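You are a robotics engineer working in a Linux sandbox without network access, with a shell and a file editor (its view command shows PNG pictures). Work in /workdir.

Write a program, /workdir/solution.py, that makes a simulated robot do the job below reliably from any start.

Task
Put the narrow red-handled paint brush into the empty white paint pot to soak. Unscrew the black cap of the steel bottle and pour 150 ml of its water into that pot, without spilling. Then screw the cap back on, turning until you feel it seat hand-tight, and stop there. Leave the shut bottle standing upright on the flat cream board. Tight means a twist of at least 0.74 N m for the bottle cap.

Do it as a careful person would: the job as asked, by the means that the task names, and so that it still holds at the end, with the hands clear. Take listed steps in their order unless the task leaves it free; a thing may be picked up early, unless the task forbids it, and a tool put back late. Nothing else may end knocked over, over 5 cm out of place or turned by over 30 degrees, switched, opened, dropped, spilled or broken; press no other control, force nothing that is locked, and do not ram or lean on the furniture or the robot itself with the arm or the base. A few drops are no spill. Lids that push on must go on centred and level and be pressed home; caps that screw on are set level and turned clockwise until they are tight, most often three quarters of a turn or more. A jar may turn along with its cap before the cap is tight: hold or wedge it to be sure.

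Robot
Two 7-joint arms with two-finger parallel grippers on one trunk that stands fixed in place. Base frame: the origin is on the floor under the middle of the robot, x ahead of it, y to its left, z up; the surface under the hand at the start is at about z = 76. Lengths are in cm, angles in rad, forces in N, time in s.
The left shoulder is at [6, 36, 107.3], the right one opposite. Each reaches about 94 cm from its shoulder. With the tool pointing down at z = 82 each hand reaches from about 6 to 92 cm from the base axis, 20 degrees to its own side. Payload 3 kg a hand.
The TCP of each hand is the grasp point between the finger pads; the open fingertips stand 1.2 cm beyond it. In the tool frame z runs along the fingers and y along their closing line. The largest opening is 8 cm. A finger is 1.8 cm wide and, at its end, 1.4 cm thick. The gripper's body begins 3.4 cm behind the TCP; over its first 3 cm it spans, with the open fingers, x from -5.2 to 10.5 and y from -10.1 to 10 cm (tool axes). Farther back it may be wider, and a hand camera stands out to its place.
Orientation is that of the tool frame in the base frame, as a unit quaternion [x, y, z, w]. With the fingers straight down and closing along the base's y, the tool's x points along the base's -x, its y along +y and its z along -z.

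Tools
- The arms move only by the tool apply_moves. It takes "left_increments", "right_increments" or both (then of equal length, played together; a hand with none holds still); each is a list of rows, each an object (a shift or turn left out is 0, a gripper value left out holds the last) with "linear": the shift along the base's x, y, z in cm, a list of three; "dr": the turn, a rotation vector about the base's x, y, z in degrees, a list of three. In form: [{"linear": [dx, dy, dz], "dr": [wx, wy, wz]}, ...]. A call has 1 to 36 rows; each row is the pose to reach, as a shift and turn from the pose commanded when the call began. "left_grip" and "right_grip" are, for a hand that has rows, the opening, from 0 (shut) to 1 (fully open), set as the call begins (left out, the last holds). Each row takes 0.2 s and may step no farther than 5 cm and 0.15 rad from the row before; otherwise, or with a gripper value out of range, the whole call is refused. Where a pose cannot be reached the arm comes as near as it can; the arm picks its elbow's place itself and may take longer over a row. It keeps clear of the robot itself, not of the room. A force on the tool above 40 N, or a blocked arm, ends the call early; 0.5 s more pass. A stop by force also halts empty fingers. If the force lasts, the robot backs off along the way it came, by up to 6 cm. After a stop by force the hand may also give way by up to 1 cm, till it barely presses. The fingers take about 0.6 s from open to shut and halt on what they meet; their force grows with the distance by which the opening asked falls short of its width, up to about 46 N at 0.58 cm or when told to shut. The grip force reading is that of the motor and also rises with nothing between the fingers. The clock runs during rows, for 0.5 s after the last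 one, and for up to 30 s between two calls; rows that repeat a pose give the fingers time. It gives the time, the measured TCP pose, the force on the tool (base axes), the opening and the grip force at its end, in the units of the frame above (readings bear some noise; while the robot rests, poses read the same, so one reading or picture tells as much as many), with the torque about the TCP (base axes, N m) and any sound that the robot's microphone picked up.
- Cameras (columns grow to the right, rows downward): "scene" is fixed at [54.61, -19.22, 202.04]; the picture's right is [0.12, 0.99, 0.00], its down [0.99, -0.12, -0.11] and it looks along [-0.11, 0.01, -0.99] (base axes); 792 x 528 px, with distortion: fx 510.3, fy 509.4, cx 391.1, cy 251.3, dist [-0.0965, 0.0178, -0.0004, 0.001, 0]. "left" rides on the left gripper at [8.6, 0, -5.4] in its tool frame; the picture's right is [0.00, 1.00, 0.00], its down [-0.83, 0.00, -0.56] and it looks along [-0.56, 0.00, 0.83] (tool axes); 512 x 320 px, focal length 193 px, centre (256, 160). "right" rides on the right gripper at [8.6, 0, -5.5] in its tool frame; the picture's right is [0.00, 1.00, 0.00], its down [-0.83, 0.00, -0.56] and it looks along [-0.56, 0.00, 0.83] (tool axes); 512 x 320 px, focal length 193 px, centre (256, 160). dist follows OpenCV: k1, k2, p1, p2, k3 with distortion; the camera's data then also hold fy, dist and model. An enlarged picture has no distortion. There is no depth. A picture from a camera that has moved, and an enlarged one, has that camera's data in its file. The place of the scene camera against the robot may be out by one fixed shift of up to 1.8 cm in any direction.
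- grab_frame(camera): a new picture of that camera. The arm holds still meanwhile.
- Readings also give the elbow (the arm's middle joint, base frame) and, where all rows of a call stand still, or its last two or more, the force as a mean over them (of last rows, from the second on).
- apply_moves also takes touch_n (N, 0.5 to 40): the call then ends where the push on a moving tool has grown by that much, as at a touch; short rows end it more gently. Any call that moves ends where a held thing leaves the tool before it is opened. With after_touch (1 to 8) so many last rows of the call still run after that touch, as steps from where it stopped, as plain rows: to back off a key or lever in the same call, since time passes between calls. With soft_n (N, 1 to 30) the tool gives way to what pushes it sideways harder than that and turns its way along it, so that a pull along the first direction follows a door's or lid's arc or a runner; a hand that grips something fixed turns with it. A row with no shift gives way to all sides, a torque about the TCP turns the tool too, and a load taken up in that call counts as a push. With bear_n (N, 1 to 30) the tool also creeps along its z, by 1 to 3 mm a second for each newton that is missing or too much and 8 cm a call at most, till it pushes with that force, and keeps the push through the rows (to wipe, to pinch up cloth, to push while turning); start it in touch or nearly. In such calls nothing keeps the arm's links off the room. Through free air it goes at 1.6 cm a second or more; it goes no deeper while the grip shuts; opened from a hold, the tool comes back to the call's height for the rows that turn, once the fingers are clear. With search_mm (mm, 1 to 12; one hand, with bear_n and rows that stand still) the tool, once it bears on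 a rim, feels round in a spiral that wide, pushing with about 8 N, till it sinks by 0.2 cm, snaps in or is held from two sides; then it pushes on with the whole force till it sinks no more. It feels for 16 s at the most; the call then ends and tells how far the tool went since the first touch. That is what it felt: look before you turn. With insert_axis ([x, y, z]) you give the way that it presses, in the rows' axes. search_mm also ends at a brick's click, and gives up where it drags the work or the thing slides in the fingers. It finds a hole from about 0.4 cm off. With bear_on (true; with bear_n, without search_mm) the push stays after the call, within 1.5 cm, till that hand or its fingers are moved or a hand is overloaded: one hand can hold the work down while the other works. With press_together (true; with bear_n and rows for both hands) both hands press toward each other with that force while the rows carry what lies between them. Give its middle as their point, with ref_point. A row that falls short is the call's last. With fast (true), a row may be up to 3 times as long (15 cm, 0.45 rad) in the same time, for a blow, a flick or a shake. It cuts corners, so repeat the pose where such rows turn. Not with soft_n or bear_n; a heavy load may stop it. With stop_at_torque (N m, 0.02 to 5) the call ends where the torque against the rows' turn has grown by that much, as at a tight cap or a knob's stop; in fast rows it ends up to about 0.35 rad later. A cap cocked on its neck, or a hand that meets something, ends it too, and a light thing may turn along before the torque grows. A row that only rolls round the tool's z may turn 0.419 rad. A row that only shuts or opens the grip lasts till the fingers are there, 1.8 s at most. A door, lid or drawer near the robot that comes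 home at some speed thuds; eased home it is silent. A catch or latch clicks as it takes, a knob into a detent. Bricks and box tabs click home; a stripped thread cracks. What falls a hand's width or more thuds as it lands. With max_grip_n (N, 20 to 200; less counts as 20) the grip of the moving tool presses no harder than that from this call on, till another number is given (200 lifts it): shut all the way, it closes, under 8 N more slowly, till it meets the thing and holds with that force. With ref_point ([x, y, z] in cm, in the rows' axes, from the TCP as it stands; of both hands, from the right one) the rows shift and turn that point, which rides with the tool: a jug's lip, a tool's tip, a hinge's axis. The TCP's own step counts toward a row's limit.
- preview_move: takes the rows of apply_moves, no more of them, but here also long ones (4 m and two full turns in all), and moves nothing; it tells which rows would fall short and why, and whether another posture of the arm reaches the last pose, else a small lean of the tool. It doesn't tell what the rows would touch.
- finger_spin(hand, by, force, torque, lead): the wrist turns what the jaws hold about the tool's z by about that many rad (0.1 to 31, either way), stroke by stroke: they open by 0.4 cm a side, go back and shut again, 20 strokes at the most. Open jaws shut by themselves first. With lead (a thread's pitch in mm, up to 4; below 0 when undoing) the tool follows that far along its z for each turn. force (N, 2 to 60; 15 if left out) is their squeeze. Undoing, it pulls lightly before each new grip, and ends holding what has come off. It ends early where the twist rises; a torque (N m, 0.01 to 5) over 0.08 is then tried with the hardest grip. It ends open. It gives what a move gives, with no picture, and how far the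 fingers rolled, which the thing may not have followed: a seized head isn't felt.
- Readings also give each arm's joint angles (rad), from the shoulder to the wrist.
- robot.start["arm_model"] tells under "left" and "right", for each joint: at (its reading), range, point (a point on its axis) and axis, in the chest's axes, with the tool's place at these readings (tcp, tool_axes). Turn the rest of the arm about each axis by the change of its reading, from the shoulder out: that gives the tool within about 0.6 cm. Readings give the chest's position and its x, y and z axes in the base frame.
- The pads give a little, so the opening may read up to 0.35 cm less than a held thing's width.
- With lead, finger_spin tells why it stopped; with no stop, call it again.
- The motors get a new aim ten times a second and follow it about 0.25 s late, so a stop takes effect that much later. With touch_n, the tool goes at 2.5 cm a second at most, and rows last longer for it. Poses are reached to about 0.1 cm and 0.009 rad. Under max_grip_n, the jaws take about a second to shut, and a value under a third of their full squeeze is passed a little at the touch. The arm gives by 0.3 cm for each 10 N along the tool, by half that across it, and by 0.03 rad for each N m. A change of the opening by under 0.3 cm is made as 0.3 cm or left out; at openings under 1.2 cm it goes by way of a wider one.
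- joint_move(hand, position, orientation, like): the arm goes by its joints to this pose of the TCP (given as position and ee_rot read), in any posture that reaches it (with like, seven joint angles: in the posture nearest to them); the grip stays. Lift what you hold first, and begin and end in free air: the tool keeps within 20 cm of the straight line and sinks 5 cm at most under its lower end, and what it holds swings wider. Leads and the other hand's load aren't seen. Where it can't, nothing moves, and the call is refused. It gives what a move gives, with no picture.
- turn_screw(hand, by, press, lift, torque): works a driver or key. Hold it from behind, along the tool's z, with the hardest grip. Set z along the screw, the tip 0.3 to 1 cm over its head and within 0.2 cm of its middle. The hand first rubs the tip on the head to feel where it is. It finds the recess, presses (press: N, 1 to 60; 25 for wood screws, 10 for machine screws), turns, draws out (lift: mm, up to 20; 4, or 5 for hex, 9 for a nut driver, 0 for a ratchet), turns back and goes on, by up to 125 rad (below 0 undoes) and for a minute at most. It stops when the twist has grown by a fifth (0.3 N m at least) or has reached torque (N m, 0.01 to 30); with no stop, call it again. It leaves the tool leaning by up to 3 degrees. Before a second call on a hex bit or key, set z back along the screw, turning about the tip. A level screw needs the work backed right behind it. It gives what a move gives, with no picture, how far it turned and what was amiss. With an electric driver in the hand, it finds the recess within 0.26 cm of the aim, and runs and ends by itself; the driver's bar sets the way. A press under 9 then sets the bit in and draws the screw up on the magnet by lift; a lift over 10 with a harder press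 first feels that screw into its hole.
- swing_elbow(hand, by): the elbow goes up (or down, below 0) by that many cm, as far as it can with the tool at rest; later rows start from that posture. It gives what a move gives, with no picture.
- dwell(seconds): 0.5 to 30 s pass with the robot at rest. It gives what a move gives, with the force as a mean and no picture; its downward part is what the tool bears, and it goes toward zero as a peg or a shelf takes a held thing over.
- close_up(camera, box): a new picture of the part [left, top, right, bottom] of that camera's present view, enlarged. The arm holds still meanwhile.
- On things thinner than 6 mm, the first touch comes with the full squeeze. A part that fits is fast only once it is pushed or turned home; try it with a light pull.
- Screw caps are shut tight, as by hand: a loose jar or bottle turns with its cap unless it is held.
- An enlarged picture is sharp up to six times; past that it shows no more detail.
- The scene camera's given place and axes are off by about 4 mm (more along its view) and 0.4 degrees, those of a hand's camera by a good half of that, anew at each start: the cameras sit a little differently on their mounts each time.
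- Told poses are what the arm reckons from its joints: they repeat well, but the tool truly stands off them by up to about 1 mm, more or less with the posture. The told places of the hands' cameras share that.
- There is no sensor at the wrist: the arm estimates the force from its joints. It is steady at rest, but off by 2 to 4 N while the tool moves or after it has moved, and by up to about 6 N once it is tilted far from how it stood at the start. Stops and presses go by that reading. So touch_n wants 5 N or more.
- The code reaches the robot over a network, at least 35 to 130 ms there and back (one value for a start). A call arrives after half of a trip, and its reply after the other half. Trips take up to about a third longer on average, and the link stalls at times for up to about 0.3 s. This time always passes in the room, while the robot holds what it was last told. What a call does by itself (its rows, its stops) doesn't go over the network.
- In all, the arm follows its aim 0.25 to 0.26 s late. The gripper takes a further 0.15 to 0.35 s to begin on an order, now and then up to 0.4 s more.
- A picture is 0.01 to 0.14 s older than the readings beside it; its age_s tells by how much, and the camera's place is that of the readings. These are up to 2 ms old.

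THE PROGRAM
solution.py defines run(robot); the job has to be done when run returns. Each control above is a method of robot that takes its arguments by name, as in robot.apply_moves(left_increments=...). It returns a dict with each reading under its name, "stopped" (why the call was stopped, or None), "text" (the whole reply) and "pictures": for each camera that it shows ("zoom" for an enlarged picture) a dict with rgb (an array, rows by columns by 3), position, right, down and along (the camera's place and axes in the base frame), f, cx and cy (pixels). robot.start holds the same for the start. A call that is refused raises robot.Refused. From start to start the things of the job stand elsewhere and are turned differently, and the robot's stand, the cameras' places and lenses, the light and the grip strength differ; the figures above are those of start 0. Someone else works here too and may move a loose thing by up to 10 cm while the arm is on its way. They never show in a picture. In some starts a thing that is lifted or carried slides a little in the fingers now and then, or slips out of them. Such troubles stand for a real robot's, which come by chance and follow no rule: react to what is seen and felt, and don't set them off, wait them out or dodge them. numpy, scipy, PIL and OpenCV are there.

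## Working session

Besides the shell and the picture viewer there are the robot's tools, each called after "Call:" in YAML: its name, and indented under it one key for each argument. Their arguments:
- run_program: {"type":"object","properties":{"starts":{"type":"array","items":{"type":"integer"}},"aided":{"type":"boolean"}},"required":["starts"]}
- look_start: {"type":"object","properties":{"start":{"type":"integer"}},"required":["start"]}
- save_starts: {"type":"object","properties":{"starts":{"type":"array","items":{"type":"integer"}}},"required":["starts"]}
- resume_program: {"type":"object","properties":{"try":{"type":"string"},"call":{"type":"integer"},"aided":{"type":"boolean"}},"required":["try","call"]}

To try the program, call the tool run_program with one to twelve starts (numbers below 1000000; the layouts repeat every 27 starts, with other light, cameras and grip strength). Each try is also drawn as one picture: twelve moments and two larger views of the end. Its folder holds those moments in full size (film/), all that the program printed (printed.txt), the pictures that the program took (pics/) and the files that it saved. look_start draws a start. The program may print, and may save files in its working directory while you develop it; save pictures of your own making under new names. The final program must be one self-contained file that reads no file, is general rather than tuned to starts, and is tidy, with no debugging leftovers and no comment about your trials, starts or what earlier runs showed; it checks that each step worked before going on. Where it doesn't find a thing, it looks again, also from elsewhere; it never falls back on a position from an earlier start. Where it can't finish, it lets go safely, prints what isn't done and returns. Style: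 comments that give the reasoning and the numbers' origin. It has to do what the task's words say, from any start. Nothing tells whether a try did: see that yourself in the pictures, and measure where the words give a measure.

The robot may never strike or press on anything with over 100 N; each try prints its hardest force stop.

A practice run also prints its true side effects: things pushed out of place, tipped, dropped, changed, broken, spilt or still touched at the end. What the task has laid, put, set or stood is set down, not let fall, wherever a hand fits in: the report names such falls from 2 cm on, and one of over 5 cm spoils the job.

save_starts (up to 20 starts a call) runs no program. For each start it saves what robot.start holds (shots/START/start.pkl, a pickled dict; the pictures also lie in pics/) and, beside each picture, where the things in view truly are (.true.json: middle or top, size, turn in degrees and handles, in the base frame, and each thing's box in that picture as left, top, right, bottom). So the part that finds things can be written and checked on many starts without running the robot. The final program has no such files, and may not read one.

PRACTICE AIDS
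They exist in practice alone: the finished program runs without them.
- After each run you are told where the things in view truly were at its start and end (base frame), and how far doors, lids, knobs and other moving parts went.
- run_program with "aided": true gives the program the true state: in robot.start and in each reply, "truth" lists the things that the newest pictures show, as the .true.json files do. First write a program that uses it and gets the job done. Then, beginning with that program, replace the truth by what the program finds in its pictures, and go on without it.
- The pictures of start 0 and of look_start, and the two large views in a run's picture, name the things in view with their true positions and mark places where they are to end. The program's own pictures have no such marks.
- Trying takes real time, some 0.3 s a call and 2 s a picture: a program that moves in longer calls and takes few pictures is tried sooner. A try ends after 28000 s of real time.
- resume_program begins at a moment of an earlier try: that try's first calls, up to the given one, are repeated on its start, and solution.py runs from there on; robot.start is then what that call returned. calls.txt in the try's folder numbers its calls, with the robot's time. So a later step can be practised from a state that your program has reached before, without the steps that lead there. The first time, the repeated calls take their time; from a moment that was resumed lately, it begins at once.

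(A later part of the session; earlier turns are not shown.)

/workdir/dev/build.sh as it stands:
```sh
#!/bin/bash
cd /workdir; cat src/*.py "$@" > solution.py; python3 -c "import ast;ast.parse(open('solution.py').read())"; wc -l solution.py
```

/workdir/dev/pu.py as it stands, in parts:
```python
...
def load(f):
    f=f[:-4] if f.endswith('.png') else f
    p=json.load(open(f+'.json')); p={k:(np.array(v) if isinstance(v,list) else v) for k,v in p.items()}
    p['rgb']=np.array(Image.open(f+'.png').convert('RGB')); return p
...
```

```bash
cd /workdir; cat src/80_cap.py src/82_pour.py src/90_run.py
```

```text
# ----------------------------------------------------------------------------------- the cap

PITCH = 0.42              # by which the cap rises in a turn
FREE_RISE = 0.45          # how much higher than when tight the cap rests once it is undone
TIGHT = 1.05              # N m: the 0.74 asked for, and twice the error of the reading


class Cap:
    """Takes the cap off and screws it on, in strokes of half a turn. In between, the turner keeps it.

    Turned about a point off its axis, the cap drags the bottle round by twice that error. So the
    axis is found anew for each stroke."""

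    def __init__(self, bottle):
        self.bottle, self.world = bottle, bottle.world
        self.angle = None                  # the turner's bearing at the clockwise end of its strokes
        self.joints = None                 # its posture at that bearing, over the bottle
        self.seen = None                   # how the cap sat in the fingers as it came off

    @property
    def hand(self):
        return self.bottle.turner

    def is_held(self):
        return self.hand is not None and self.hand.load is HELD_CAP and self.hand.width > CAP_RADIUS

    def go_over(self, angles, costs):
        bottle = self.bottle
        ways = bottle.turns(self.hand, bottle.held_foot(), angles, bottle.holder.bulk(load=NOTHING), costs)
        for _, angle, joints, _ in ways[:3]:
            if Planner(self.hand, self.world).travel(joints):
                return angle
        raise GiveUp("the cap is out of reach")

    def twist(self, place, start, end, rise=0.0, swing=0.14, **options):
        poses = [(place + share * rise * UP, downward(start + share * (end - start))) for share in (0.5, 1)]
        return self.hand.glide(*poses, swing=swing, **options)

    def sight(self, start, end):
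        """Two pictures from over the bottle with half a turn of the hand between them. In the mean
        of what they show, the errors of the camera and of the wrist's told place cancel."""
        hand, top = self.hand, self.bottle.held_foot() + CAP_BAND * UP
        first = hand.zoom(top, 5.5)
        self.twist(hand.aim[0], start, end, swing=0.4)
        return first, hand.zoom(top, 5.5)

    def see_cap(self, start, end, rise=0.0):
        """The place at which to grip the cap, and the lug's bearing."""
        views, foot = self.sight(start, end), self.bottle.held_foot() + rise * UP
        feet, scores = zip(*[refine_cap(view, foot) for view in views])
        contrast = sum(np.maximum(lug_contrast(view, seen), 0) for view, seen in zip(views, feet))
        LOG('cap', np.mean(feet, 0) - foot, feet[1] - feet[0], np.array(scores), round(np.degrees(LUG_BEARINGS[contrast.argmax()])), round(contrast.max(), 1), TRUE.get('steel bottle') and np.mean(feet, 0)[:2] - TRUE['steel bottle']['centre'][:2])
        foot = np.mean(feet, 0) if min(scores) > 0.4 else foot
        return on_table(foot, CAP_GRIP + rise), LUG_BEARINGS[contrast.argmax()]

    def see_mouth(self):
        """The place at which the undone cap belongs."""
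        near = self.bottle.held_foot() + MOUTH * UP
        places, scores = zip(*[find_mouth(view, near) for view in self.sight(self.angle, self.angle + np.pi)])
        LOG('mouth', np.mean(places, 0) - near, places[1] - places[0], np.array(scores))
        return on_table(np.average(places, 0, ramp(np.array(scores), 0.5, 0.65) + 1e-3), CAP_GRIP + FREE_RISE)

    def close_on(self, place, angle):
        hand, tool = self.hand, downward(angle)
        hand.glide((place + 3 * UP, tool), step=2.0)
        if hand.glide((place, tool), step=0.5, touch_n=8.0) and abs(hand.grip(0.0) - 2 * CAP_RADIUS) < 0.25:
            return True
        self.let_go()
        return False

    def let_go(self):
        self.hand.release()
        self.hand.glide((on_table(self.hand.aim[0], CAP_GRIP + 9), self.hand.aim[1]), step=2.0)

    def take(self, rise):
        """Grip the cap for a first stroke. The fingers close square to the camera's bearing, and
        must miss the lug."""
        self.hand.release()
        angle = self.go_over(BEARINGS, 0.4 * np.abs(wrap(BEARINGS)))
        place, lug = self.see_cap(angle, angle + np.pi, rise)
        for _ in range(3):
            off = np.tile([0, -0.35, 0.35, -0.7, 0.7], 2)
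            self.angle = self.go_over(lug + off + np.repeat([0, np.pi], 5), np.abs(off))
            self.joints = self.hand.joints
            if self.close_on(place, self.angle):
                return
            lug = self.angle + np.pi / 2
        raise GiveUp("cannot grip the cap")

    def regrip(self, start, end, rise):
        """The open fingers pass over the lug, not round it: they would clear it by 2 mm only."""
        self.let_go()
        return self.close_on(self.see_cap(start, end, rise)[0], end)

    def lift_off(self):
        """A cap that is still on its thread holds against a light pull."""
        hand = self.hand
        self.seen = hand.see_load()
        if hand.feel(1.5 * UP, 8.0):
            return False
        hand.load = HELD_CAP
        hand.shift(6.5 * UP, step=1.0)
        return self.is_held()

    def unscrew(self):
        """The thread is a good turn long."""
        for stroke in range(8):
            rise = min(stroke * PITCH / 2, FREE_RISE)
            if not (stroke and self.regrip(self.angle + np.pi, self.angle, rise)):
                self.take(rise)
            place, angle = self.hand.aim[0], self.angle
            self.twist(place, angle, angle + 0.4, swing=0.05)
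            self.twist(place, angle + 0.4, angle + np.pi, rise=min(PITCH / 2, FREE_RISE - rise))
            if stroke >= 2 and self.lift_off():
                self.bottle.holder.load = OPEN_BOTTLE
                return
        raise GiveUp("the cap does not come off")

    def seat(self, miss):
        """Set the cap on the neck, where it has about 1 mm of play, and grip it there on its axis.
        How it lies in the fingers along their length is least sure, so that is where it is aimed
        off by miss in a further attempt."""
        hand, level = self.hand, downward(self.angle + np.pi)
        if not self.is_held() or not Planner(hand, self.world).travel(self.joints):
            raise GiveUp("the cap cannot be brought back to the bottle")
        hand.glide((hand.aim[0], downward(self.angle)))
        mouth = self.see_mouth()
        shift, spin, match = cap_slide(self.seen, hand.see_load())
        LOG('slide', shift, np.degrees(Rotation.from_matrix(spin).as_rotvec()), match)
        shift, tool = shift + [miss, 0, 0], level @ spin.T
        place = mouth - tool @ shift
        hand.glide((place + 2 * UP, tool), step=1.5)
        hand.feel(-2.4 * UP)
        LOG('cap seat', hand.pose[0] - place)
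        if hand.pose[0][2] > place[2] + 0.5:               # on the mouth's rim it is 1.1 cm too high
            hand.rows([hand.aim] * 3, bear_n=6.0, search_mm=5.0)
            LOG('cap search', hand.pose[0] - place)
        if hand.pose[0][2] > place[2] + 0.5:
            hand.shift(7 * UP, step=1.0)
            return False
        hand.load, self.bottle.holder.load = NOTHING, SHUT_BOTTLE
        if norm(hand.pose[0] - mouth) > 0.15:
            hand.grip(7.0)
            hand.glide((mouth, level), step=0.5)
            hand.grip(0.0)
        return True

    def twists(self):
        """What each hand feels of a clockwise twist on the cap, in N m."""
        return np.array([self.hand.reading("moment")[2], -self.bottle.holder.reading("moment")[2]])

    def tighten(self):
        """Turn the cap clockwise under a light push until the twist begins to rise, then on in
        small steps of about 0.2 N m each. Gives how far it turned till it was tight, or None."""
        hand, last, snug = self.hand, self.angle, False
        for stroke in range(5):
            if stroke and not self.regrip(last, last + np.pi, max(FREE_RISE - stroke * PITCH / 2, 0)):
                return None
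            axis, left, unloaded = hand.aim[0] * FLAT, np.pi, self.twists()
            while left > (-0.22 if snug else 0.05):
                place, stopped = axis + hand.aim[0] * UP, False
                if snug:
                    left -= 0.09
                    hand.glide((place, downward(last + left)))
                else:
                    stopped = not self.twist(place, last + left, last, swing=0.1, bear_n=5.0, stop_at_torque=0.55)
                    left = np.pi / 2 + wrap(bearing(-hand.aim[1][:, 0]) - last - np.pi / 2)
                twist = (self.twists() - unloaded).mean()
                LOG('tighten', stroke, round(left, 2), self.twists() - unloaded, hand.pose[0][2], hand.reading('ft_force'))
                if twist > TIGHT:
                    return (stroke + 1) * np.pi - left
                snug = stopped or twist > 0.2
        return None

    def screw_on(self):
        """The cap takes about a turn. One that is tight much sooner sits askew, and is set anew."""
        for attempt in range(3):
            if attempt:
                self.unscrew()
            if not any(self.seat(miss) for miss in (0.0, 0.5, -0.5, 0.0)):
                raise GiveUp("the cap does not go onto the neck")
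            turned = self.tighten()
            LOG('turned', turned)
            self.let_go()
            if turned and turned > 4.0:
                return
        raise GiveUp("the cap does not get tight")


# ---------------------------------------------------------------------------------- the pour

DRAINS = 6.0              # ml that are in the neck and in the air while the water runs


class Pour:
    """Tips the open bottle over the pot, little by little, while the turner reads the water level."""

    def __init__(self, bottle):
        self.bottle, self.bench, self.world = bottle, bottle.bench, bottle.world
        self.gauge = self.way = None
        self.tilt = self.poured = 0.0

    def bring_to_pot(self):
        """Carry the bottle up to the pot, which is looked at before and after that way, and tip it
        as far as it is sure to stay dry. A bottle that slides on the way is gripped afresh.
        Tells whether the pot can be reached with this grip."""
        bottle, hand, watcher = self.bottle, self.bottle.holder, self.bottle.turner
        for _ in range(8):
            plan = bottle.plan_pour(hand, hand.joints)
            if plan is None and bottle.lifted:
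                bottle.put_back()
                continue
            if plan is None:
                return False
            _, toward, side, path, watches = plan
            if not any(Planner(watcher, self.world).travel(joints) for joints in watches):
                raise GiveUp("cannot look into the pot")
            if not self.bench.check_pot(watcher):
                continue
            if bottle.carry(path[:4]):
                if not self.bench.check_pot(watcher):
                    continue
                self.gauge = Gauge(watcher, self.world)
                self.way = on_table(self.gauge.foot), toward, side
                LOG('gauge', self.gauge.foot, self.gauge.score, self.gauge.in_sight.mean(), toward, side)
                if (self.tip_to(TILTS[2], 0.1) and bottle.see_sag() <= MOST_SAG
                        and self.gauge.pot_has_stayed()):
                    return True
                self.tip_to(0.0, 0.1)
            bottle.put_back()
        raise GiveUp("the bottle does not get to the pot")

    def tip_to(self, goal, swing):
        tilts, self.tilt = np.linspace(self.tilt, goal, int(abs(goal - self.tilt) / 0.1) + 2)[1:], goal
        return self.bottle.move([pour_pose(*self.way, tilt) for tilt in tilts], swing)

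    def let_run(self):
        """Tip on until enough is in the pot or on its way. What a step frees runs out within about
        1.2 s. Tipping back takes 0.5 s to stop the stream, and the neck then still drains. Each
        step frees a third of what is missing, so that the stream ends thin and the water calm."""
        readings = self.bottle.holder.readings
        volume, rate = self.poured, 0.0
        while volume + 0.5 * rate < WANTED - DRAINS and self.tilt < TILTS[-1]:
            then, missing = readings["time"], WANTED - volume - 1.2 * rate
            more = np.clip(missing / 3, 3, 25) if missing > 2 else 0.0
            yields = max((capacity(self.tilt) - capacity(self.tilt + 0.04)) / 0.04, 600)      # ml/rad
            if not self.tip_to(min(self.tilt + more / yields, TILTS[-1]), 0.05):
                raise GiveUp("the bottle met something over the pot")
            before, volume = volume, self.gauge.read()
            rate = max(volume - before, 0) / (readings["time"] - then)
            LOG('pour', readings["time"], round(np.degrees(self.tilt), 1), round(volume, 1), round(rate, 1), round(np.degrees(np.arccos(self.bottle.holder.pose[1][2, 0])), 1))

    def dose(self):
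        """Running water reads too high at times. So it is read again at rest, and topped up."""
        for _ in range(5):
            self.let_run()
            reached = self.tilt
            self.tip_to(reached - 0.14, 0.13)
            self.bottle.holder.wait(2.0)
            self.poured = self.gauge.read()
            LOG('calm', self.bottle.holder.readings["time"], self.poured)
            if self.poured >= WANTED - DRAINS or reached >= TILTS[-1]:
                return
            self.tip_to(reached - 0.02, 0.015)

    def run(self, cap):
        """Should the pot be moved out of reach meanwhile, the bottle is shut and taken anew."""
        for again in (True, True, False):
            self.bottle.hold()
            cap.unscrew()
            if self.bring_to_pot():
                break
            if not again:
                raise GiveUp("the pot is out of reach")
            cap.screw_on()
            self.bottle.let_go()
        try:
            self.dose()
        finally:
            self.tip_to(TILTS[2], 0.1)
            self.bottle.see_sag()
            self.tip_to(0.0, 0.1)
        LOG('final', self.gauge.read())


# ----------------------------------------------------------------------------------- the job

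def let_go_safely(bench, bottle, cap, troubles):
    """Stand the bottle down and shut it if that can be done. What is then still in a hand is
    lowered until it rests on something, and the hands are drawn back."""
    with contextlib.suppress(*troubles):
        bottle.put_back_if_lifted()
        if cap.is_held() and bottle.is_held():
            cap.screw_on()
    for hand in sorted(bench.hands, key=lambda hand: hand is bottle.holder):
        with contextlib.suppress(*troubles):
            if hand is cap.hand and cap.is_held():
                spots = bench.world.free_spots(7.0, ())[::5]
                bench.go(hand, [(spot + 20 * UP, downward(bearing(spot))) for spot in spots])
            if len(hand.load) and hand.width > 1.0:
                hand.feel((TABLE - hand.pose[0][2]) * UP)
            if hand is bottle.holder:
                bottle.let_go()
            else:
                hand.release()
                hand.shift(-9 * hand.aim[1][:, 2], step=1.5)
            bench.park(hand)


def run(robot):
    bench = Bench(robot)
    bottle = Bottle(bench)
    cap, pour = Cap(bottle), Pour(bottle)
    steps = [("the brush is not in the pot", [lambda: bench.survey(list(SURE)), BrushWork(bench).run]),
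             ("the water is not all poured", [lambda: pour.run(cap)]),
             ("the cap is not known to be tight", [bottle.put_back, cap.screw_on]),
             ("the bottle is not on the board", [bottle.put_away])]
    troubles = GiveUp, robot.Refused
    try:
        while steps:
            for action in steps[0][1]:
                action()
            del steps[0]
    except troubles as reason:
        let_go_safely(bench, bottle, cap, troubles)
        print(f"Stopped, since {reason}. Not done: {'; '.join(left for left, _ in steps)}.")
    else:
        print(f"Done, with {pour.poured:.0f} ml in the pot.")
```

```bash
cd /workdir; dev/build.sh dev/log.py dev/t4.py
```

```text
2347 solution.py
```

Call:
run_program:
  starts: [58,61,52,62,64,65,66,67,68,69,70,72]
  aided: true

```text
start 58: the program ran to its end; ended at 407 s after 321 calls; force stops 0; side effects: none; picture: runs/033_start58/film.png
truly, at the start (base frame, cm): narrow paint brush middle [82.2, -1.6, 76.7], turned 161.0 degrees; paint pot middle [87.4, -25.3, 82.0], turned 18.0 degrees; steel bottle middle [69.2, -30.5, 87.9], turned 38.0 degrees; sample board middle [79.2, -62.8, 76.6], turned -35.0 degrees; bottle cap middle [69.7, -30.1, 100.5], turned 38.0 degrees
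truly, at the end (base frame, cm): narrow paint brush middle [88.6, -27.3, 84.6], turned 118.0 degrees; paint pot middle [87.4, -25.4, 82.0], turned 18.0 degrees; steel bottle middle [79.9, -61.7, 89.1], turned -10.0 degrees; sample board middle [79.2, -62.8, 76.6], turned -35.0 degrees; bottle cap middle [79.2, -61.7, 101.8], turned -178.0 degrees
Done, with 150 ml in the pot.

start 61: the program ran to its end; ended at 289 s after 240 calls; force stops 0; side effects: none; picture: runs/033_start61/film.png
truly, at the start (base frame, cm): narrow paint brush middle [28.1, 24.8, 76.7], turned -100.0 degrees; paint pot middle [42.4, 17.9, 82.0], turned -87.0 degrees; steel bottle middle [27.5, -2.6, 87.9], turned -102.0 degrees; sample board middle [41.4, -40.2, 76.6], turned -51.0 degrees; bottle cap middle [27.4, -3.2, 100.5], turned -102.0 degrees; tin lid middle [59.0, 48.0, 88.8], turned -75.0 degrees; navy paint tin middle [59.0, 48.0, 82.2], turned -75.0 degrees
truly, at the end (base frame, cm): narrow paint brush middle [44.2, 19.2, 84.6], turned -147.0 degrees; paint pot middle [42.4, 17.9, 82.0], turned -87.0 degrees; steel bottle middle [41.5, -40.4, 89.1], turned -101.0 degrees; sample board middle [41.4, -40.2, 76.6], turned -51.0 degrees; bottle cap middle [41.6, -39.7, 101.8], turned 81.0 degrees
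Done, with 156 ml in the pot.

start 52: the program ran to its end; ended at 308 s after 256 calls; force stops 0; side effects: none; picture: runs/033_start52/film.png
truly, at the start (base frame, cm): narrow paint brush middle [36.7, 27.1, 76.7], turned -109.0 degrees; paint pot middle [55.0, 22.1, 82.0], turned 176.0 degrees; steel bottle middle [64.8, -8.8, 87.9], turned -154.0 degrees; sample board middle [40.6, -19.2, 76.6], turned 37.0 degrees; bottle cap middle [64.2, -9.1, 100.5], turned -154.0 degrees; tin lid middle [54.0, 53.0, 88.8], turned -75.0 degrees
truly, at the end (base frame, cm): narrow paint brush middle [56.9, 23.1, 84.6], turned -149.0 degrees; paint pot middle [55.0, 22.1, 82.0], turned 176.0 degrees; steel bottle middle [40.4, -19.1, 89.1], turned 147.0 degrees; sample board middle [40.6, -19.2, 76.6], turned 37.0 degrees; bottle cap middle [40.9, -19.4, 101.8], turned -31.0 degrees
truly, parts that move: pole grip slides from 0 (shut) to 360 (open) mm: -0 at the start, -0 to -0 on the way, -0 at the end; pole locking collar turns from 0 (shut) to 90 (open) degrees: 0 at the start, 0 to 0 on the way, 0 at the end
Done, with 159 ml in the pot.

start 62: the program ran to its end; ended at 293 s after 253 calls; force stops 0; side effects: none; picture: runs/033_start62/film.png
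truly, at the start (base frame, cm): narrow paint brush middle [29.9, 4.9, 76.7], turned 76.0 degrees; paint pot middle [63.4, 23.0, 82.0], turned -81.0 degrees; steel bottle middle [42.1, 17.8, 87.9], turned -124.0 degrees; sample board middle [38.5, -30.1, 76.6], turned -153.0 degrees; bottle cap middle [41.7, 17.3, 100.5], turned -124.0 degrees; tin lid middle [54.0, 58.0, 88.8], turned -75.0 degrees; carrier bag middle [82.7, -18.2, 77.1]
truly, at the end (base frame, cm): narrow paint brush middle [65.4, 24.0, 84.6], turned -150.0 degrees; paint pot middle [63.5, 23.0, 82.0], turned -81.0 degrees; steel bottle middle [39.7, -29.8, 89.1], turned 146.0 degrees; sample board middle [38.5, -30.1, 76.6], turned -153.0 degrees; bottle cap middle [40.2, -30.2, 101.8], turned -43.0 degrees
truly, parts that move: pole grip slides from 0 (shut) to 360 (open) mm: -0 at the start, -0 to -0 on the way, -0 at the end; pole locking collar turns from 0 (shut) to 90 (open) degrees: 0 at the start, 0 to 0 on the way, 0 at the end
Done, with 149 ml in the pot.

start 64: the program ran to its end; ended at 308 s after 253 calls; force stops 0; side effects: none; picture: runs/033_start64/film.png
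truly, at the start (base frame, cm): narrow paint brush middle [37.1, 29.6, 76.7], turned -33.0 degrees; paint pot middle [67.2, 19.7, 82.0], turned -1.0 degrees; steel bottle middle [41.7, -8.0, 87.9], turned 83.0 degrees; sample board middle [50.8, -34.6, 76.6], turned -81.0 degrees; bottle cap middle [41.8, -7.4, 100.5], turned 83.0 degrees; tin lid middle [54.0, 48.0, 88.8], turned -75.0 degrees; lid middle [71.0, 49.0, 84.8], turned -80.0 degrees
truly, at the end (base frame, cm): narrow paint brush middle [69.0, 20.8, 84.6], turned -145.0 degrees; paint pot middle [67.1, 19.6, 82.0], turned -1.0 degrees; steel bottle middle [50.9, -34.8, 89.1], turned 83.0 degrees; sample board middle [50.8, -34.6, 76.6], turned -81.0 degrees; bottle cap middle [50.7, -35.4, 101.8], turned -109.0 degrees
truly, parts that move: pole grip slides from 0 (shut) to 360 (open) mm: -0 at the start, -0 to -0 on the way, -0 at the end; pole locking collar turns from 0 (shut) to 90 (open) degrees: 0 at the start, 0 to 0 on the way, 0 at the end
Done, with 150 ml in the pot.

start 65: the program ran to its end; ended at 296 s after 245 calls; force stops 0; side effects: none; picture: runs/033_start65/film.png
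truly, at the start (base frame, cm): narrow paint brush middle [38.7, 28.5, 76.7], turned -69.0 degrees; paint pot middle [51.0, 5.9, 82.0], turned -1.0 degrees; steel bottle middle [54.1, -10.1, 87.9], turned 69.0 degrees; sample board middle [45.3, -44.6, 76.6], turned 152.0 degrees; bottle cap middle [54.3, -9.5, 100.5], turned 69.0 degrees
truly, at the end (base frame, cm): narrow paint brush middle [52.9, 7.0, 84.6], turned -148.0 degrees; paint pot middle [51.0, 5.9, 82.0], turned -2.0 degrees; steel bottle middle [44.6, -44.7, 89.1], turned 120.0 degrees; sample board middle [45.3, -44.6, 76.6], turned 152.0 degrees; bottle cap middle [44.9, -45.3, 101.8], turned -65.0 degrees
truly, parts that move: pole grip slides from 0 (shut) to 360 (open) mm: -0 at the start, -0 to -0 on the way, -0 at the end
Done, with 150 ml in the pot.

start 66: the program ran to its end; ended at 303 s after 247 calls; force stops 0; side effects: none; picture: runs/033_start66/film.png
truly, at the start (base frame, cm): narrow paint brush middle [36.0, 20.9, 76.7], turned 49.0 degrees; paint pot middle [53.4, 31.6, 82.0], turned -94.0 degrees; steel bottle middle [29.3, 1.0, 87.9], turned 55.0 degrees; sample board middle [51.1, -38.6, 76.6], turned -144.0 degrees; tin lid middle [54.0, 48.0, 88.8], turned -75.0 degrees; bottle cap middle [29.7, 1.5, 100.5], turned 55.0 degrees; navy paint tin middle [54.0, 48.0, 82.2], turned -75.0 degrees; lid middle [71.0, 49.0, 84.8], turned -80.0 degrees; carrier bag middle [82.7, -28.2, 77.1]
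truly, at the end (base frame, cm): narrow paint brush middle [54.6, 33.5, 84.6], turned -123.0 degrees; paint pot middle [53.4, 31.7, 82.0], turned -94.0 degrees; steel bottle middle [51.1, -39.3, 89.1], turned 68.0 degrees; sample board middle [51.1, -38.6, 76.6], turned -144.0 degrees; bottle cap middle [50.8, -39.9, 101.8], turned -115.0 degrees
truly, parts that move: pole locking collar turns from 0 (shut) to 90 (open) degrees: 0 at the start, 0 to 0 on the way, 0 at the end; pole grip slides from 0 (shut) to 360 (open) mm: -0 at the start, -0 to -0 on the way, -0 at the end
Done, with 149 ml in the pot.

start 67: the program ran to its end; ended at 364 s after 288 calls; force stops 0; side effects: none; picture: runs/033_start67/film.png
truly, at the start (base frame, cm): narrow paint brush middle [28.2, 23.5, 76.7], turned -115.0 degrees; paint pot middle [44.6, 22.1, 82.0], turned 168.0 degrees; steel bottle middle [57.1, 6.0, 87.9], turned 163.0 degrees; sample board middle [43.1, -35.1, 76.6], turned -40.0 degrees; tin lid middle [54.0, 53.0, 88.8], turned -75.0 degrees; bottle cap middle [56.5, 6.2, 100.5], turned 162.0 degrees; lid middle [71.0, 54.0, 84.8], turned -80.0 degrees; navy paint tin middle [54.0, 53.0, 82.2], turned -75.0 degrees; wall filler tub middle [71.0, 54.0, 80.5], turned -80.0 degrees
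truly, at the end (base frame, cm): narrow paint brush middle [45.7, 24.0, 84.6], turned -122.0 degrees; paint pot middle [44.6, 22.1, 82.0], turned 167.0 degrees; steel bottle middle [43.8, -35.1, 89.1], turned 173.0 degrees; sample board middle [43.1, -35.1, 76.6], turned -40.0 degrees; bottle cap middle [44.4, -35.1, 101.8], turned -1.0 degrees
truly, parts that move: pole grip slides from 0 (shut) to 360 (open) mm: -0 at the start, -0 to -0 on the way, -0 at the end; pole locking collar turns from 0 (shut) to 90 (open) degrees: 0 at the start, 0 to 0 on the way, 0 at the end
Done, with 161 ml in the pot.

start 68: the program ran to its end; ended at 302 s after 253 calls; force stops 0; side effects: none; picture: runs/033_start68/film.png
truly, at the start (base frame, cm): narrow paint brush middle [28.1, -3.2, 76.7], turned -113.0 degrees; paint pot middle [39.6, 27.7, 82.0], turned 105.0 degrees; steel bottle middle [56.1, -6.8, 87.9], turned 63.0 degrees; sample board middle [52.1, -37.3, 76.6], turned -168.0 degrees; bottle cap middle [56.4, -6.2, 100.5], turned 63.0 degrees; tin lid middle [54.0, 48.0, 88.8], turned -75.0 degrees; wide paint brush middle [70.8, 24.6, 76.7], turned -86.0 degrees
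truly, at the end (base frame, cm): narrow paint brush middle [39.7, 29.8, 84.6], turned -90.0 degrees; paint pot middle [39.6, 27.7, 82.0], turned 105.0 degrees; steel bottle middle [52.0, -37.7, 89.1], turned 63.0 degrees; sample board middle [52.1, -37.3, 76.6], turned -168.0 degrees; bottle cap middle [51.8, -38.3, 101.8], turned -112.0 degrees
truly, parts that move: pole grip slides from 0 (shut) to 360 (open) mm: -0 at the start, -0 to -0 on the way, -0 at the end; pole locking collar turns from 0 (shut) to 90 (open) degrees: 0 at the start, 0 to 0 on the way, 0 at the end
Done, with 157 ml in the pot.

start 69: the program ran to its end; ended at 301 s after 242 calls; force stops 0; side effects: none; picture: runs/033_start69/film.png
truly, at the start (base frame, cm): narrow paint brush middle [42.7, 23.6, 76.7], turned -152.0 degrees; paint pot middle [56.8, 7.0, 82.0], turned 162.0 degrees; steel bottle middle [22.8, -3.6, 87.9], turned 56.0 degrees; sample board middle [45.9, -21.2, 76.6], turned -97.0 degrees; tin lid middle [54.0, 48.0, 88.8], turned -75.0 degrees; navy paint tin middle [54.0, 48.0, 82.2], turned -75.0 degrees; bottle cap middle [23.2, -3.1, 100.5], turned 56.0 degrees; wide paint brush middle [72.3, 24.6, 76.7], turned -86.0 degrees; lid middle [71.0, 49.0, 84.8], turned -80.0 degrees
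truly, at the end (base frame, cm): narrow paint brush middle [58.8, 8.1, 84.6], turned -151.0 degrees; paint pot middle [56.9, 7.0, 82.0], turned 162.0 degrees; steel bottle middle [46.8, -21.1, 89.1], turned 67.0 degrees; sample board middle [45.9, -21.2, 76.6], turned -97.0 degrees; bottle cap middle [46.5, -21.7, 101.8], turned -112.0 degrees
truly, parts that move: pole grip slides from 0 (shut) to 360 (open) mm: -0 at the start, -0 to -0 on the way, -0 at the end
Done, with 162 ml in the pot.

start 70: the program ran to its end; ended at 267 s after 213 calls; force stops 0; side effects: none; picture: runs/033_start70/film.png
truly, at the start (base frame, cm): narrow paint brush middle [35.5, 41.5, 76.7], turned -35.0 degrees; paint pot middle [34.4, 14.5, 82.0], turned -161.0 degrees; steel bottle middle [59.1, -6.0, 87.9], turned -166.0 degrees; sample board middle [59.6, -30.7, 76.6], turned -179.0 degrees; bottle cap middle [58.5, -6.2, 100.5], turned -166.0 degrees; tin lid middle [54.0, 53.0, 88.8], turned -75.0 degrees; navy paint tin middle [54.0, 53.0, 82.2], turned -75.0 degrees
truly, at the end (base frame, cm): narrow paint brush middle [35.3, 16.4, 84.6], turned -119.0 degrees; paint pot middle [34.4, 14.5, 82.0], turned -160.0 degrees; steel bottle middle [58.8, -5.9, 87.9], turned -164.0 degrees; sample board middle [59.6, -30.7, 76.6], turned -179.0 degrees
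truly, parts that move: pole grip slides from 0 (shut) to 360 (open) mm: -0 at the start, -0 to -0 on the way, -0 at the end
Stopped, since the cap cannot be brought back to the bottle. Not done: the cap is not known to be tight; the bottle is not on the board.

start 72: the program ran to its end; ended at 316 s after 264 calls; force stops 0; side effects: none; picture: runs/033_start72/film.png
truly, at the start (base frame, cm): narrow paint brush middle [49.2, 27.7, 76.7], turned -104.0 degrees; paint pot middle [50.0, 5.2, 82.0], turned 172.0 degrees; steel bottle middle [64.2, -16.9, 87.9], turned -59.0 degrees; sample board middle [56.4, -46.5, 76.6], turned 127.0 degrees; bottle cap middle [64.5, -17.4, 100.5], turned -59.0 degrees
truly, at the end (base frame, cm): narrow paint brush middle [51.9, 6.1, 84.6], turned -150.0 degrees; paint pot middle [49.9, 5.2, 82.0], turned 172.0 degrees; steel bottle middle [56.5, -46.2, 89.1], turned -99.0 degrees; sample board middle [56.4, -46.5, 76.6], turned 127.0 degrees; bottle cap middle [56.5, -45.5, 101.8], turned 91.0 degrees
Done, with 159 ml in the pot.
```

```bash
cd /workdir; tail -60 runs/033_start70/log.txt | cut -c1-260
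```

```text
    held bottle [ 2.84 -0.01  0.07] tilt 0 0
#177 pic right R1097
sag 0.0 0.87 0.06
#178 apply t199.3 R1105 r [56.4, 4.13, 89.11] F [3.5, 2.9, -1.2] M [-0.12, 0.01, 0.29] w 6.53 q [0.37, 0.62, 0.05, 2.07, 2.02, 1.33, 0.39] 
    held bottle [2.89 0.   0.05] tilt 0 0
#179 pic right R1107
sag 0.0 0.83 0.11
#180 apply t201.2 R1115 r [58.95, -6.05, 89.1] F [4.1, 4.2, -2.7] M [0.07, -0.22, 0.09] w 6.53 q [0.24, 0.58, -0.02, 2.15, 1.94, 1.42, 0.38] 
    held bottle [ 2.8  -0.05  0.04] tilt 0 0
#181 pic right R1117
sag 0.0 0.76 0.1
#182 apply t202.9 R1122 r [58.93, -6.04, 87.08] F [3.4, 2.7, -1.2] M [-0.04, -0.25, 0.23] w 6.53 q [0.23, 0.63, -0.02, 2.13, 1.94, 1.43, 0.36] {'touch_n': 8.0}
    held bottle [ 2.82 -0.03  0.03] tilt 0 0
#183 apply t206.8 R1134 r [58.91, -6.05, 85.07] F [3.6, 2.5, -1.4] M [0.07, -0.19, 0.29] w 6.53 q [0.25, 0.69, -0.03, 2.1, 1.95, 1.45, 0.34] {'touch_n': 6.0} !! stopped in row 16 (right hand): the force on the tool changed by as much as was asked; the commande
    held bottle [ 2.83 -0.01  0.04] tilt 0 0
#184 apply t208.1 R1140 r [58.92, -6.08, 85.08] F [3.6, 2.8, -1.7] M [0.13, -0.24, 0.29] w 6.53 q [0.25, 0.69, -0.03, 2.1, 1.95, 1.45, 0.34] {'touch_n': 6.0} !! stopped in row 3 (right hand): the force on the tool changed by as much as was asked; the commanded
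    held bottle [ 2.82 -0.03  0.07] tilt 0 0
regrip [0.04 0.01 0.08]
#185 apply t209.7 R1145 r [58.93, -6.07, 85.08] F [4.0, 2.9, 0.9] M [0.17, -0.25, 0.27] w 7.32 q [0.24, 0.69, -0.03, 2.1, 1.95, 1.46, 0.34] {'right_grip': 0.9199999999999999}
    held bottle [ 2.82 -0.05  0.07] tilt 0 0
#186 apply t210.5 R1147 r [58.85, -6.03, 84.96] F [4.2, 2.7, 0.8] M [0.25, -0.27, 0.3] w 7.32 q [0.24, 0.69, -0.03, 2.1, 1.95, 1.46, 0.34] 
    held bottle [2.94 0.03 0.04] tilt 0 0
#187 apply t212.0 R1151 r [58.85, -6.09, 84.99] F [4.1, 2.3, 0.5] M [0.25, -0.25, 0.26] w 6.55 q [0.24, 0.69, -0.03, 2.1, 1.95, 1.46, 0.34] {'right_grip': 0.0}
    held bottle [2.91 0.02 0.1 ] tilt 0 0
#188 joint t213.4 R1156 l [46.13, 26.46, 101.79] F [-0.8, 1.9, -0.6] M [-0.4, 0.33, -0.2] w 4.94 q [-0.15, -0.03, 0.13, 2.28, 0.55, 1.49, 0.16] 
    held le cap [-0.46 -0.02 -0.69] tilt 44 44
#189 joint t215.0 R1164 l [51.5, 20.45, 104.06] F [-3.8, 3.5, -1.0] M [-0.55, -0.03, 0.23] w 4.94 q [-0.06, 0.07, 0.22, 2.05, 0.4, 1.46, -0.46] 
    held le cap [-0.56 -0.03 -0.79] tilt 34 34
#190 joint t216.6 R1170 l [55.74, 12.53, 106.65] F [1.7, 1.2, -2.5] M [-0.14, 0.28, -0.11] w 4.99 q [0.27, 0.18, 0.08, 1.82, 0.27, 1.44, -1.09] 
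    held le cap [-0.43 -0.03 -0.54] tilt 23 23
MOVED bottle cap [56.0, 12.2, 107.2] [47.9, 12.1, 77.5] -79.0 -85.0 125
#191 joint t217.4 R1173 l [55.78, 12.39, 106.66] F [0.7, 1.5, -0.3] M [-0.13, 0.21, -0.09] w 0.41 q [0.27, 0.18, 0.08, 1.82, 0.27, 1.44, -1.09]  !! heard: thud stopped (left hand): the held thing left the tool; the commanded pose is now the measured one
#192 joint t218.6 R1175 l [55.61, 11.18, 106.58] F [-2.0, 1.4, 1.5] M [-0.23, -0.23, -0.16] w 0.0 q [0.38, 0.19, 0.0, 1.81, 0.23, 1.43, -1.24] 
#193 joint t220.4 R1182 l [58.72, -1.81, 109.66] F [0.2, 1.9, 0.4] M [-0.39, -0.1, -0.08] w 0.0 q [0.62, 0.33, -0.0, 1.55, 0.04, 1.31, -2.01] 
#194 joint t221.4 R1185 l [59.04, -5.73, 109.02] F [0.5, 1.3, -0.3] M [-0.29, 0.31, -0.19] w 0.0 q [0.63, 0.39, 0.04, 1.48, -0.02, 1.27, -2.21] 
#195 apply t222.2 R1187 l [58.99, -5.78, 109.02] F [1.2, 0.8, -0.3] M [-0.21, 0.35, -0.06] w 0.0 q [0.63, 0.39, 0.04, 1.49, -0.02, 1.26, -2.2] 
#196 pic left R1189
#197 apply t224.5 R1195 l [59.03, -5.8, 108.9] F [0.2, 0.7, 0.5] M [-0.33, -0.06, -0.06] w 0.0 q [0.94, 0.41, -0.34, 1.48, 0.14, 1.28, 0.86] 
#198 pic left R1196
mouth [-0.09 -0.16  0.09] [ 0.14 -0.34 -0.05] [0.73 0.9 ]
#199 pic left R1198
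slide [-1.17  0.   -0.46] [0.   2.43 0.  ] 0.10734754647339241
#200 apply t227.2 R1205 l [57.63, -6.27, 101.67] F [1.8, 1.2, 4.0] M [-0.26, 0.19, -0.08] w 0.0 q [0.97, 0.42, -0.32, 1.67, 0.11, 1.06, 0.89] 
#201 apply t229.4 R1211 l [57.65, -6.26, 101.06] F [2.2, 0.6, 4.7] M [-0.18, 0.32, -0.01] w 0.0 q [0.97, 0.42, -0.32, 1.67, 0.11, 1.05, 0.89] {'touch_n': 6.0} !! stopped in row 8 (left hand): the force on the tool changed by as much as was asked; the commanded
#202 apply t230.9 R1216 l [57.61, -6.25, 101.06] F [0.5, 0.8, 3.1] M [-0.2, 0.19, -0.11] w 0.0 q [0.96, 0.42, -0.32, 1.68, 0.11, 1.04, 0.89] {'touch_n': 6.0} !! stopped in row 5 (left hand): the force on the tool changed by as much as was asked; the commanded 
cap seat [-0.05 -0.06  1.32]
#203 apply t248.1 R1271 l [57.64, -6.8, 101.14] F [5.7, 3.9, 5.9] M [0.1, 0.33, -0.13] w 0.0 q [0.96, 0.43, -0.3, 1.66, 0.09, 1.05, 0.9] {'bear_n': 6.0, 'search_mm': 5.0} !! the left tool went since the first touch: [0.02, -0.53, 0.06]
cap search [-0.02 -0.61  1.4 ]
#204 apply t250.1 R1278 l [57.42, -7.09, 108.0] F [2.7, 1.2, -1.6] M [-0.3, 0.27, -0.24] w 0.0 q [0.95, 0.38, -0.3, 1.56, 0.08, 1.2, 0.92] 
GIVEUP the cap cannot be brought back to the bottle
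#205 apply t251.8 R1282 l [57.41, -7.1, 108.01] F [3.4, 0.9, 0.0] M [-0.16, 0.3, -0.11] w 7.99 q [0.95, 0.38, -0.29, 1.56, 0.07, 1.2, 0.92] {'left_grip': 1.0}
#206 apply t253.6 R1287 l [57.11, -7.23, 116.94] F [0.0, 1.7, 1.1] M [-0.38, 0.02, -0.09] w 7.99 q [0.94, 0.36, -0.28, 1.35, 0.06, 1.42, 0.92] 
#207 joint t255.6 R1292 l [47.4, 14.28, 127.93] F [1.5, 0.3, 0.3] M [-0.03, 0.19, -0.25] w 7.99 q [0.62, -0.26, -0.18, 1.82, 0.11, 1.59, 0.64] 
#208 joint t257.3 R1297 l [29.98, 27.26, 127.8] F [0.5, -0.8, 2.3] M [0.1, 0.08, -0.07] w 7.99 q [0.34, -0.88, -0.1, 2.28, 0.15, 1.77, 0.36] 
#209 apply t258.6 R1300 r [58.84, -6.03, 85.01] F [3.3, 2.5, 2.3] M [-0.18, -0.11, 0.13] w 6.55 q [0.24, 0.69, -0.03, 2.1, 1.95, 1.45, 0.34] {'touch_n': 6.0} !! stopped in row 4 (right hand): the force on the tool changed by as much as was asked; the commanded
    held bottle [ 2.89 -0.07  0.12] tilt 0 0
#210 apply t260.2 R1303 r [58.89, -6.1, 84.98] F [3.8, 3.4, 1.7] M [-0.12, -0.07, 0.18] w 7.99 q [0.24, 0.69, -0.03, 2.1, 1.95, 1.45, 0.34] {'right_grip': 1.0}
#211 apply t262.8 R1308 r [56.55, -18.94, 89.15] F [3.0, 4.1, 1.7] M [-0.22, -0.02, 0.05] w 7.99 q [0.08, 0.53, -0.15, 2.26, 1.72, 1.59, 0.36] 
#212 joint t264.8 R1312 r [44.47, -20.03, 113.98] F [2.8, 1.1, 1.7] M [-0.07, 0.21, -0.05] w 7.99 q [0.13, -0.18, -0.15, 2.26, 0.89, 1.72, 0.26] 
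#213 joint t266.7 R1315 r [29.97, -35.26, 127.86] F [0.7, 1.6, 1.1] M [-0.06, 0.2, -0.07] w 7.99 q [0.19, -0.89, -0.18, 2.26, 0.08, 1.84, 0.15] 
```

View /workdir/runs/033_start70/film.png

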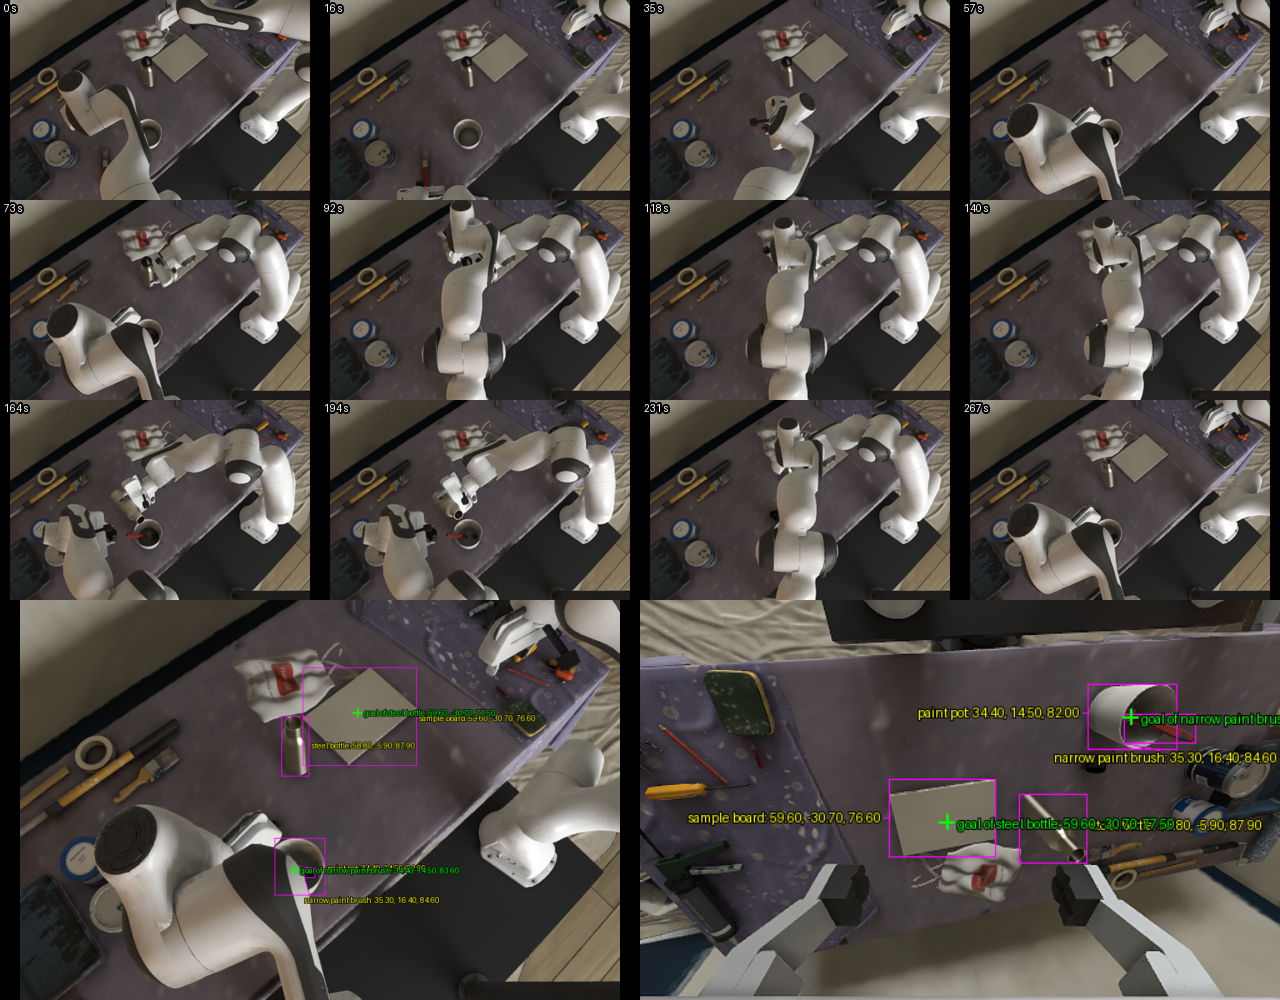

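```bash
cd /workdir; ls runs/033_start70 runs/033_start70/film; ls runs/033_start70/pics | tail -12; grep -n "held le cap" runs/033_start70/log.txt | head -20; f=$(ls runs/033_start70/pics/*.json | tail -1); cat $f | head -c 1500; echo; python3 -c "
import json,glob
for f in glob.glob('shots/5/pics/*scene*.true.json'):
    for t in json.load(open(f)):
        if 'cap' in str(t): print(t)
"
```

```text
runs/033_start70:
brush.pkl
calls.txt
film
film.png
hold.pkl
log.txt
open.pkl
pics
poured.pkl
printed.txt
solution.py
start.pkl

runs/033_start70/film:
00_0s.png
01_16s.png
02_35s.png
03_57s.png
04_73s.png
05_92s.png
06_118s.png
07_140s.png
08_164s.png
09_194s.png
10_231s.png
11_267s.png
203_right.json
203_right.png
205_right.json
205_right.png
207_right.json
207_right.png
224_zoom.json
224_zoom.png
226_zoom.json
226_zoom.png
227_zoom.json
227_zoom.png
135:    held le cap [-0.49 -0.08 -0.77] tilt 0 0
139:    held le cap [-0.41 -0.05 -0.77] tilt 31 31
141:    held le cap [-0.52 -0.06 -0.78] tilt 50 40
336:    held le cap [-0.46 -0.02 -0.69] tilt 44 44
338:    held le cap [-0.56 -0.03 -0.79] tilt 34 34
340:    held le cap [-0.43 -0.03 -0.54] tilt 23 23
{"position": [50.73, -7.99, 114.26], "right": [-0.264, 0.9645, 0.0068], "down": [0.8025, 0.2158, 0.5562], "along": [0.535, 0.1523, -0.831], "f": 385.8, "cx": 256.0, "cy": 0.0, "age_s": 0.035}
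```

```bash
cd /workdir; cat dev/ls.py dev/ed.py; ls dev; grep -l "thud\|left the tool" runs/*/log.txt; grep -h MOVED runs/03[0-3]*/log.txt | grep -v "bottle cap" | head -30
```

```text
# offline: load a saved state with joints taken from the log
import glob,pickle,numpy as np,cv2,time,re,sys
exec(''.join(open(f).read() for f in sorted(glob.glob('/workdir/src/*.py'))))
np.set_printoptions(precision=2,suppress=True,linewidth=220)
LOG=lambda *a:None; TRUE={}
def state(run,name):
    S=pickle.load(open(f'{run}/{name}.pkl','rb')); st=pickle.load(open(run+'/start.pkl','rb')); rd=dict(st)
    class Rb: start=st
    B=Bench.__new__(Bench); B.left,B.right=B.hands=[Hand(Rb,k,rd) for k in('left','right')]; B.left.other,B.right.other=B.right,B.left
    B.world=World.__new__(World); vars(B.world).update(S['world']); B.edge=S['edge']; B.scene_cloth=S['scene']
    for h,d in zip(B.hands,S['hands']): vars(h).update(d)
    for l in open(run+'/log.txt'):
        if l.startswith('STATE '+name): break
        m=re.match(r'#\d+ \w+ t\S+ R\d+ (\w) .* w (\S+) q (\[.*?\])',l)
        if m:
            h=B.left if m[1]=='l' else B.right; setq(h,eval(m[3])); rd[h.name+'_grip_width']=float(m[2])
    W=Bottle(B)
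    for k,v in S['w'].items(): setattr(W,k,getattr(B,v) if isinstance(v,str) and v in('left','right') else v)
    return B,W
def setq(h,q):
    q=np.array(q); p,t=h.arm.poses(q[None]); h.readings[h.name+'_joint angles']=q; h.readings[h.name+'_position']=p[0]; h.readings[h.name+'_ee_rot']=Rotation.from_matrix(t[0]).as_quat(); h.aim=h.pose
def sub(f,a,b,n=1):
    f='/workdir/src/'+f; s=open(f).read(); assert s.count(a)>=1,(f,a); open(f,'w').write(s.replace(a,b) if n==0 else s.replace(a,b,n))
def cut(f,a,b,new):
    """replace from a up to (not including) b"""
    f='/workdir/src/'+f; s=open(f).read(); i=s.index(a); j=s.index(b,i) if b else len(s); open(f,'w').write(s[:i]+new+s[j:])
b1.py
b2.py
build.sh
c1.py
c2.py
c3.py
c4.py
e1.py
e2.py
e3.py
e4.py
e5.py
e6.py
e7.py
ed.py
f1.py
g1.py
g2.py
g3.py
g4.py
g5.py
lib0.py
log.py
ls.py
lst.py
m1.py
o1.py
o2.py
o3.py
off.py
plot.py
pu.py
quiet.py
rp.py
s1.py
s2.py
s3.py
sheet.py
sheet0.png
sheet1.png
sheet2.png
sheet3.png
sheet4.png
sheet5.png
sheet6.png
side.pkl
slides.py
src_ctx4a
t1.py
t2.py
t3.py
t4.py
tl.sh
v.png
v8.png
v9.png
runs/021_start5/log.txt
runs/021_start6/log.txt
runs/033_start70/log.txt
MOVED paint pot [55.0, 22.1, 82.0] [57.4, 28.5, 82.0] 176.0 177.0 0
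```

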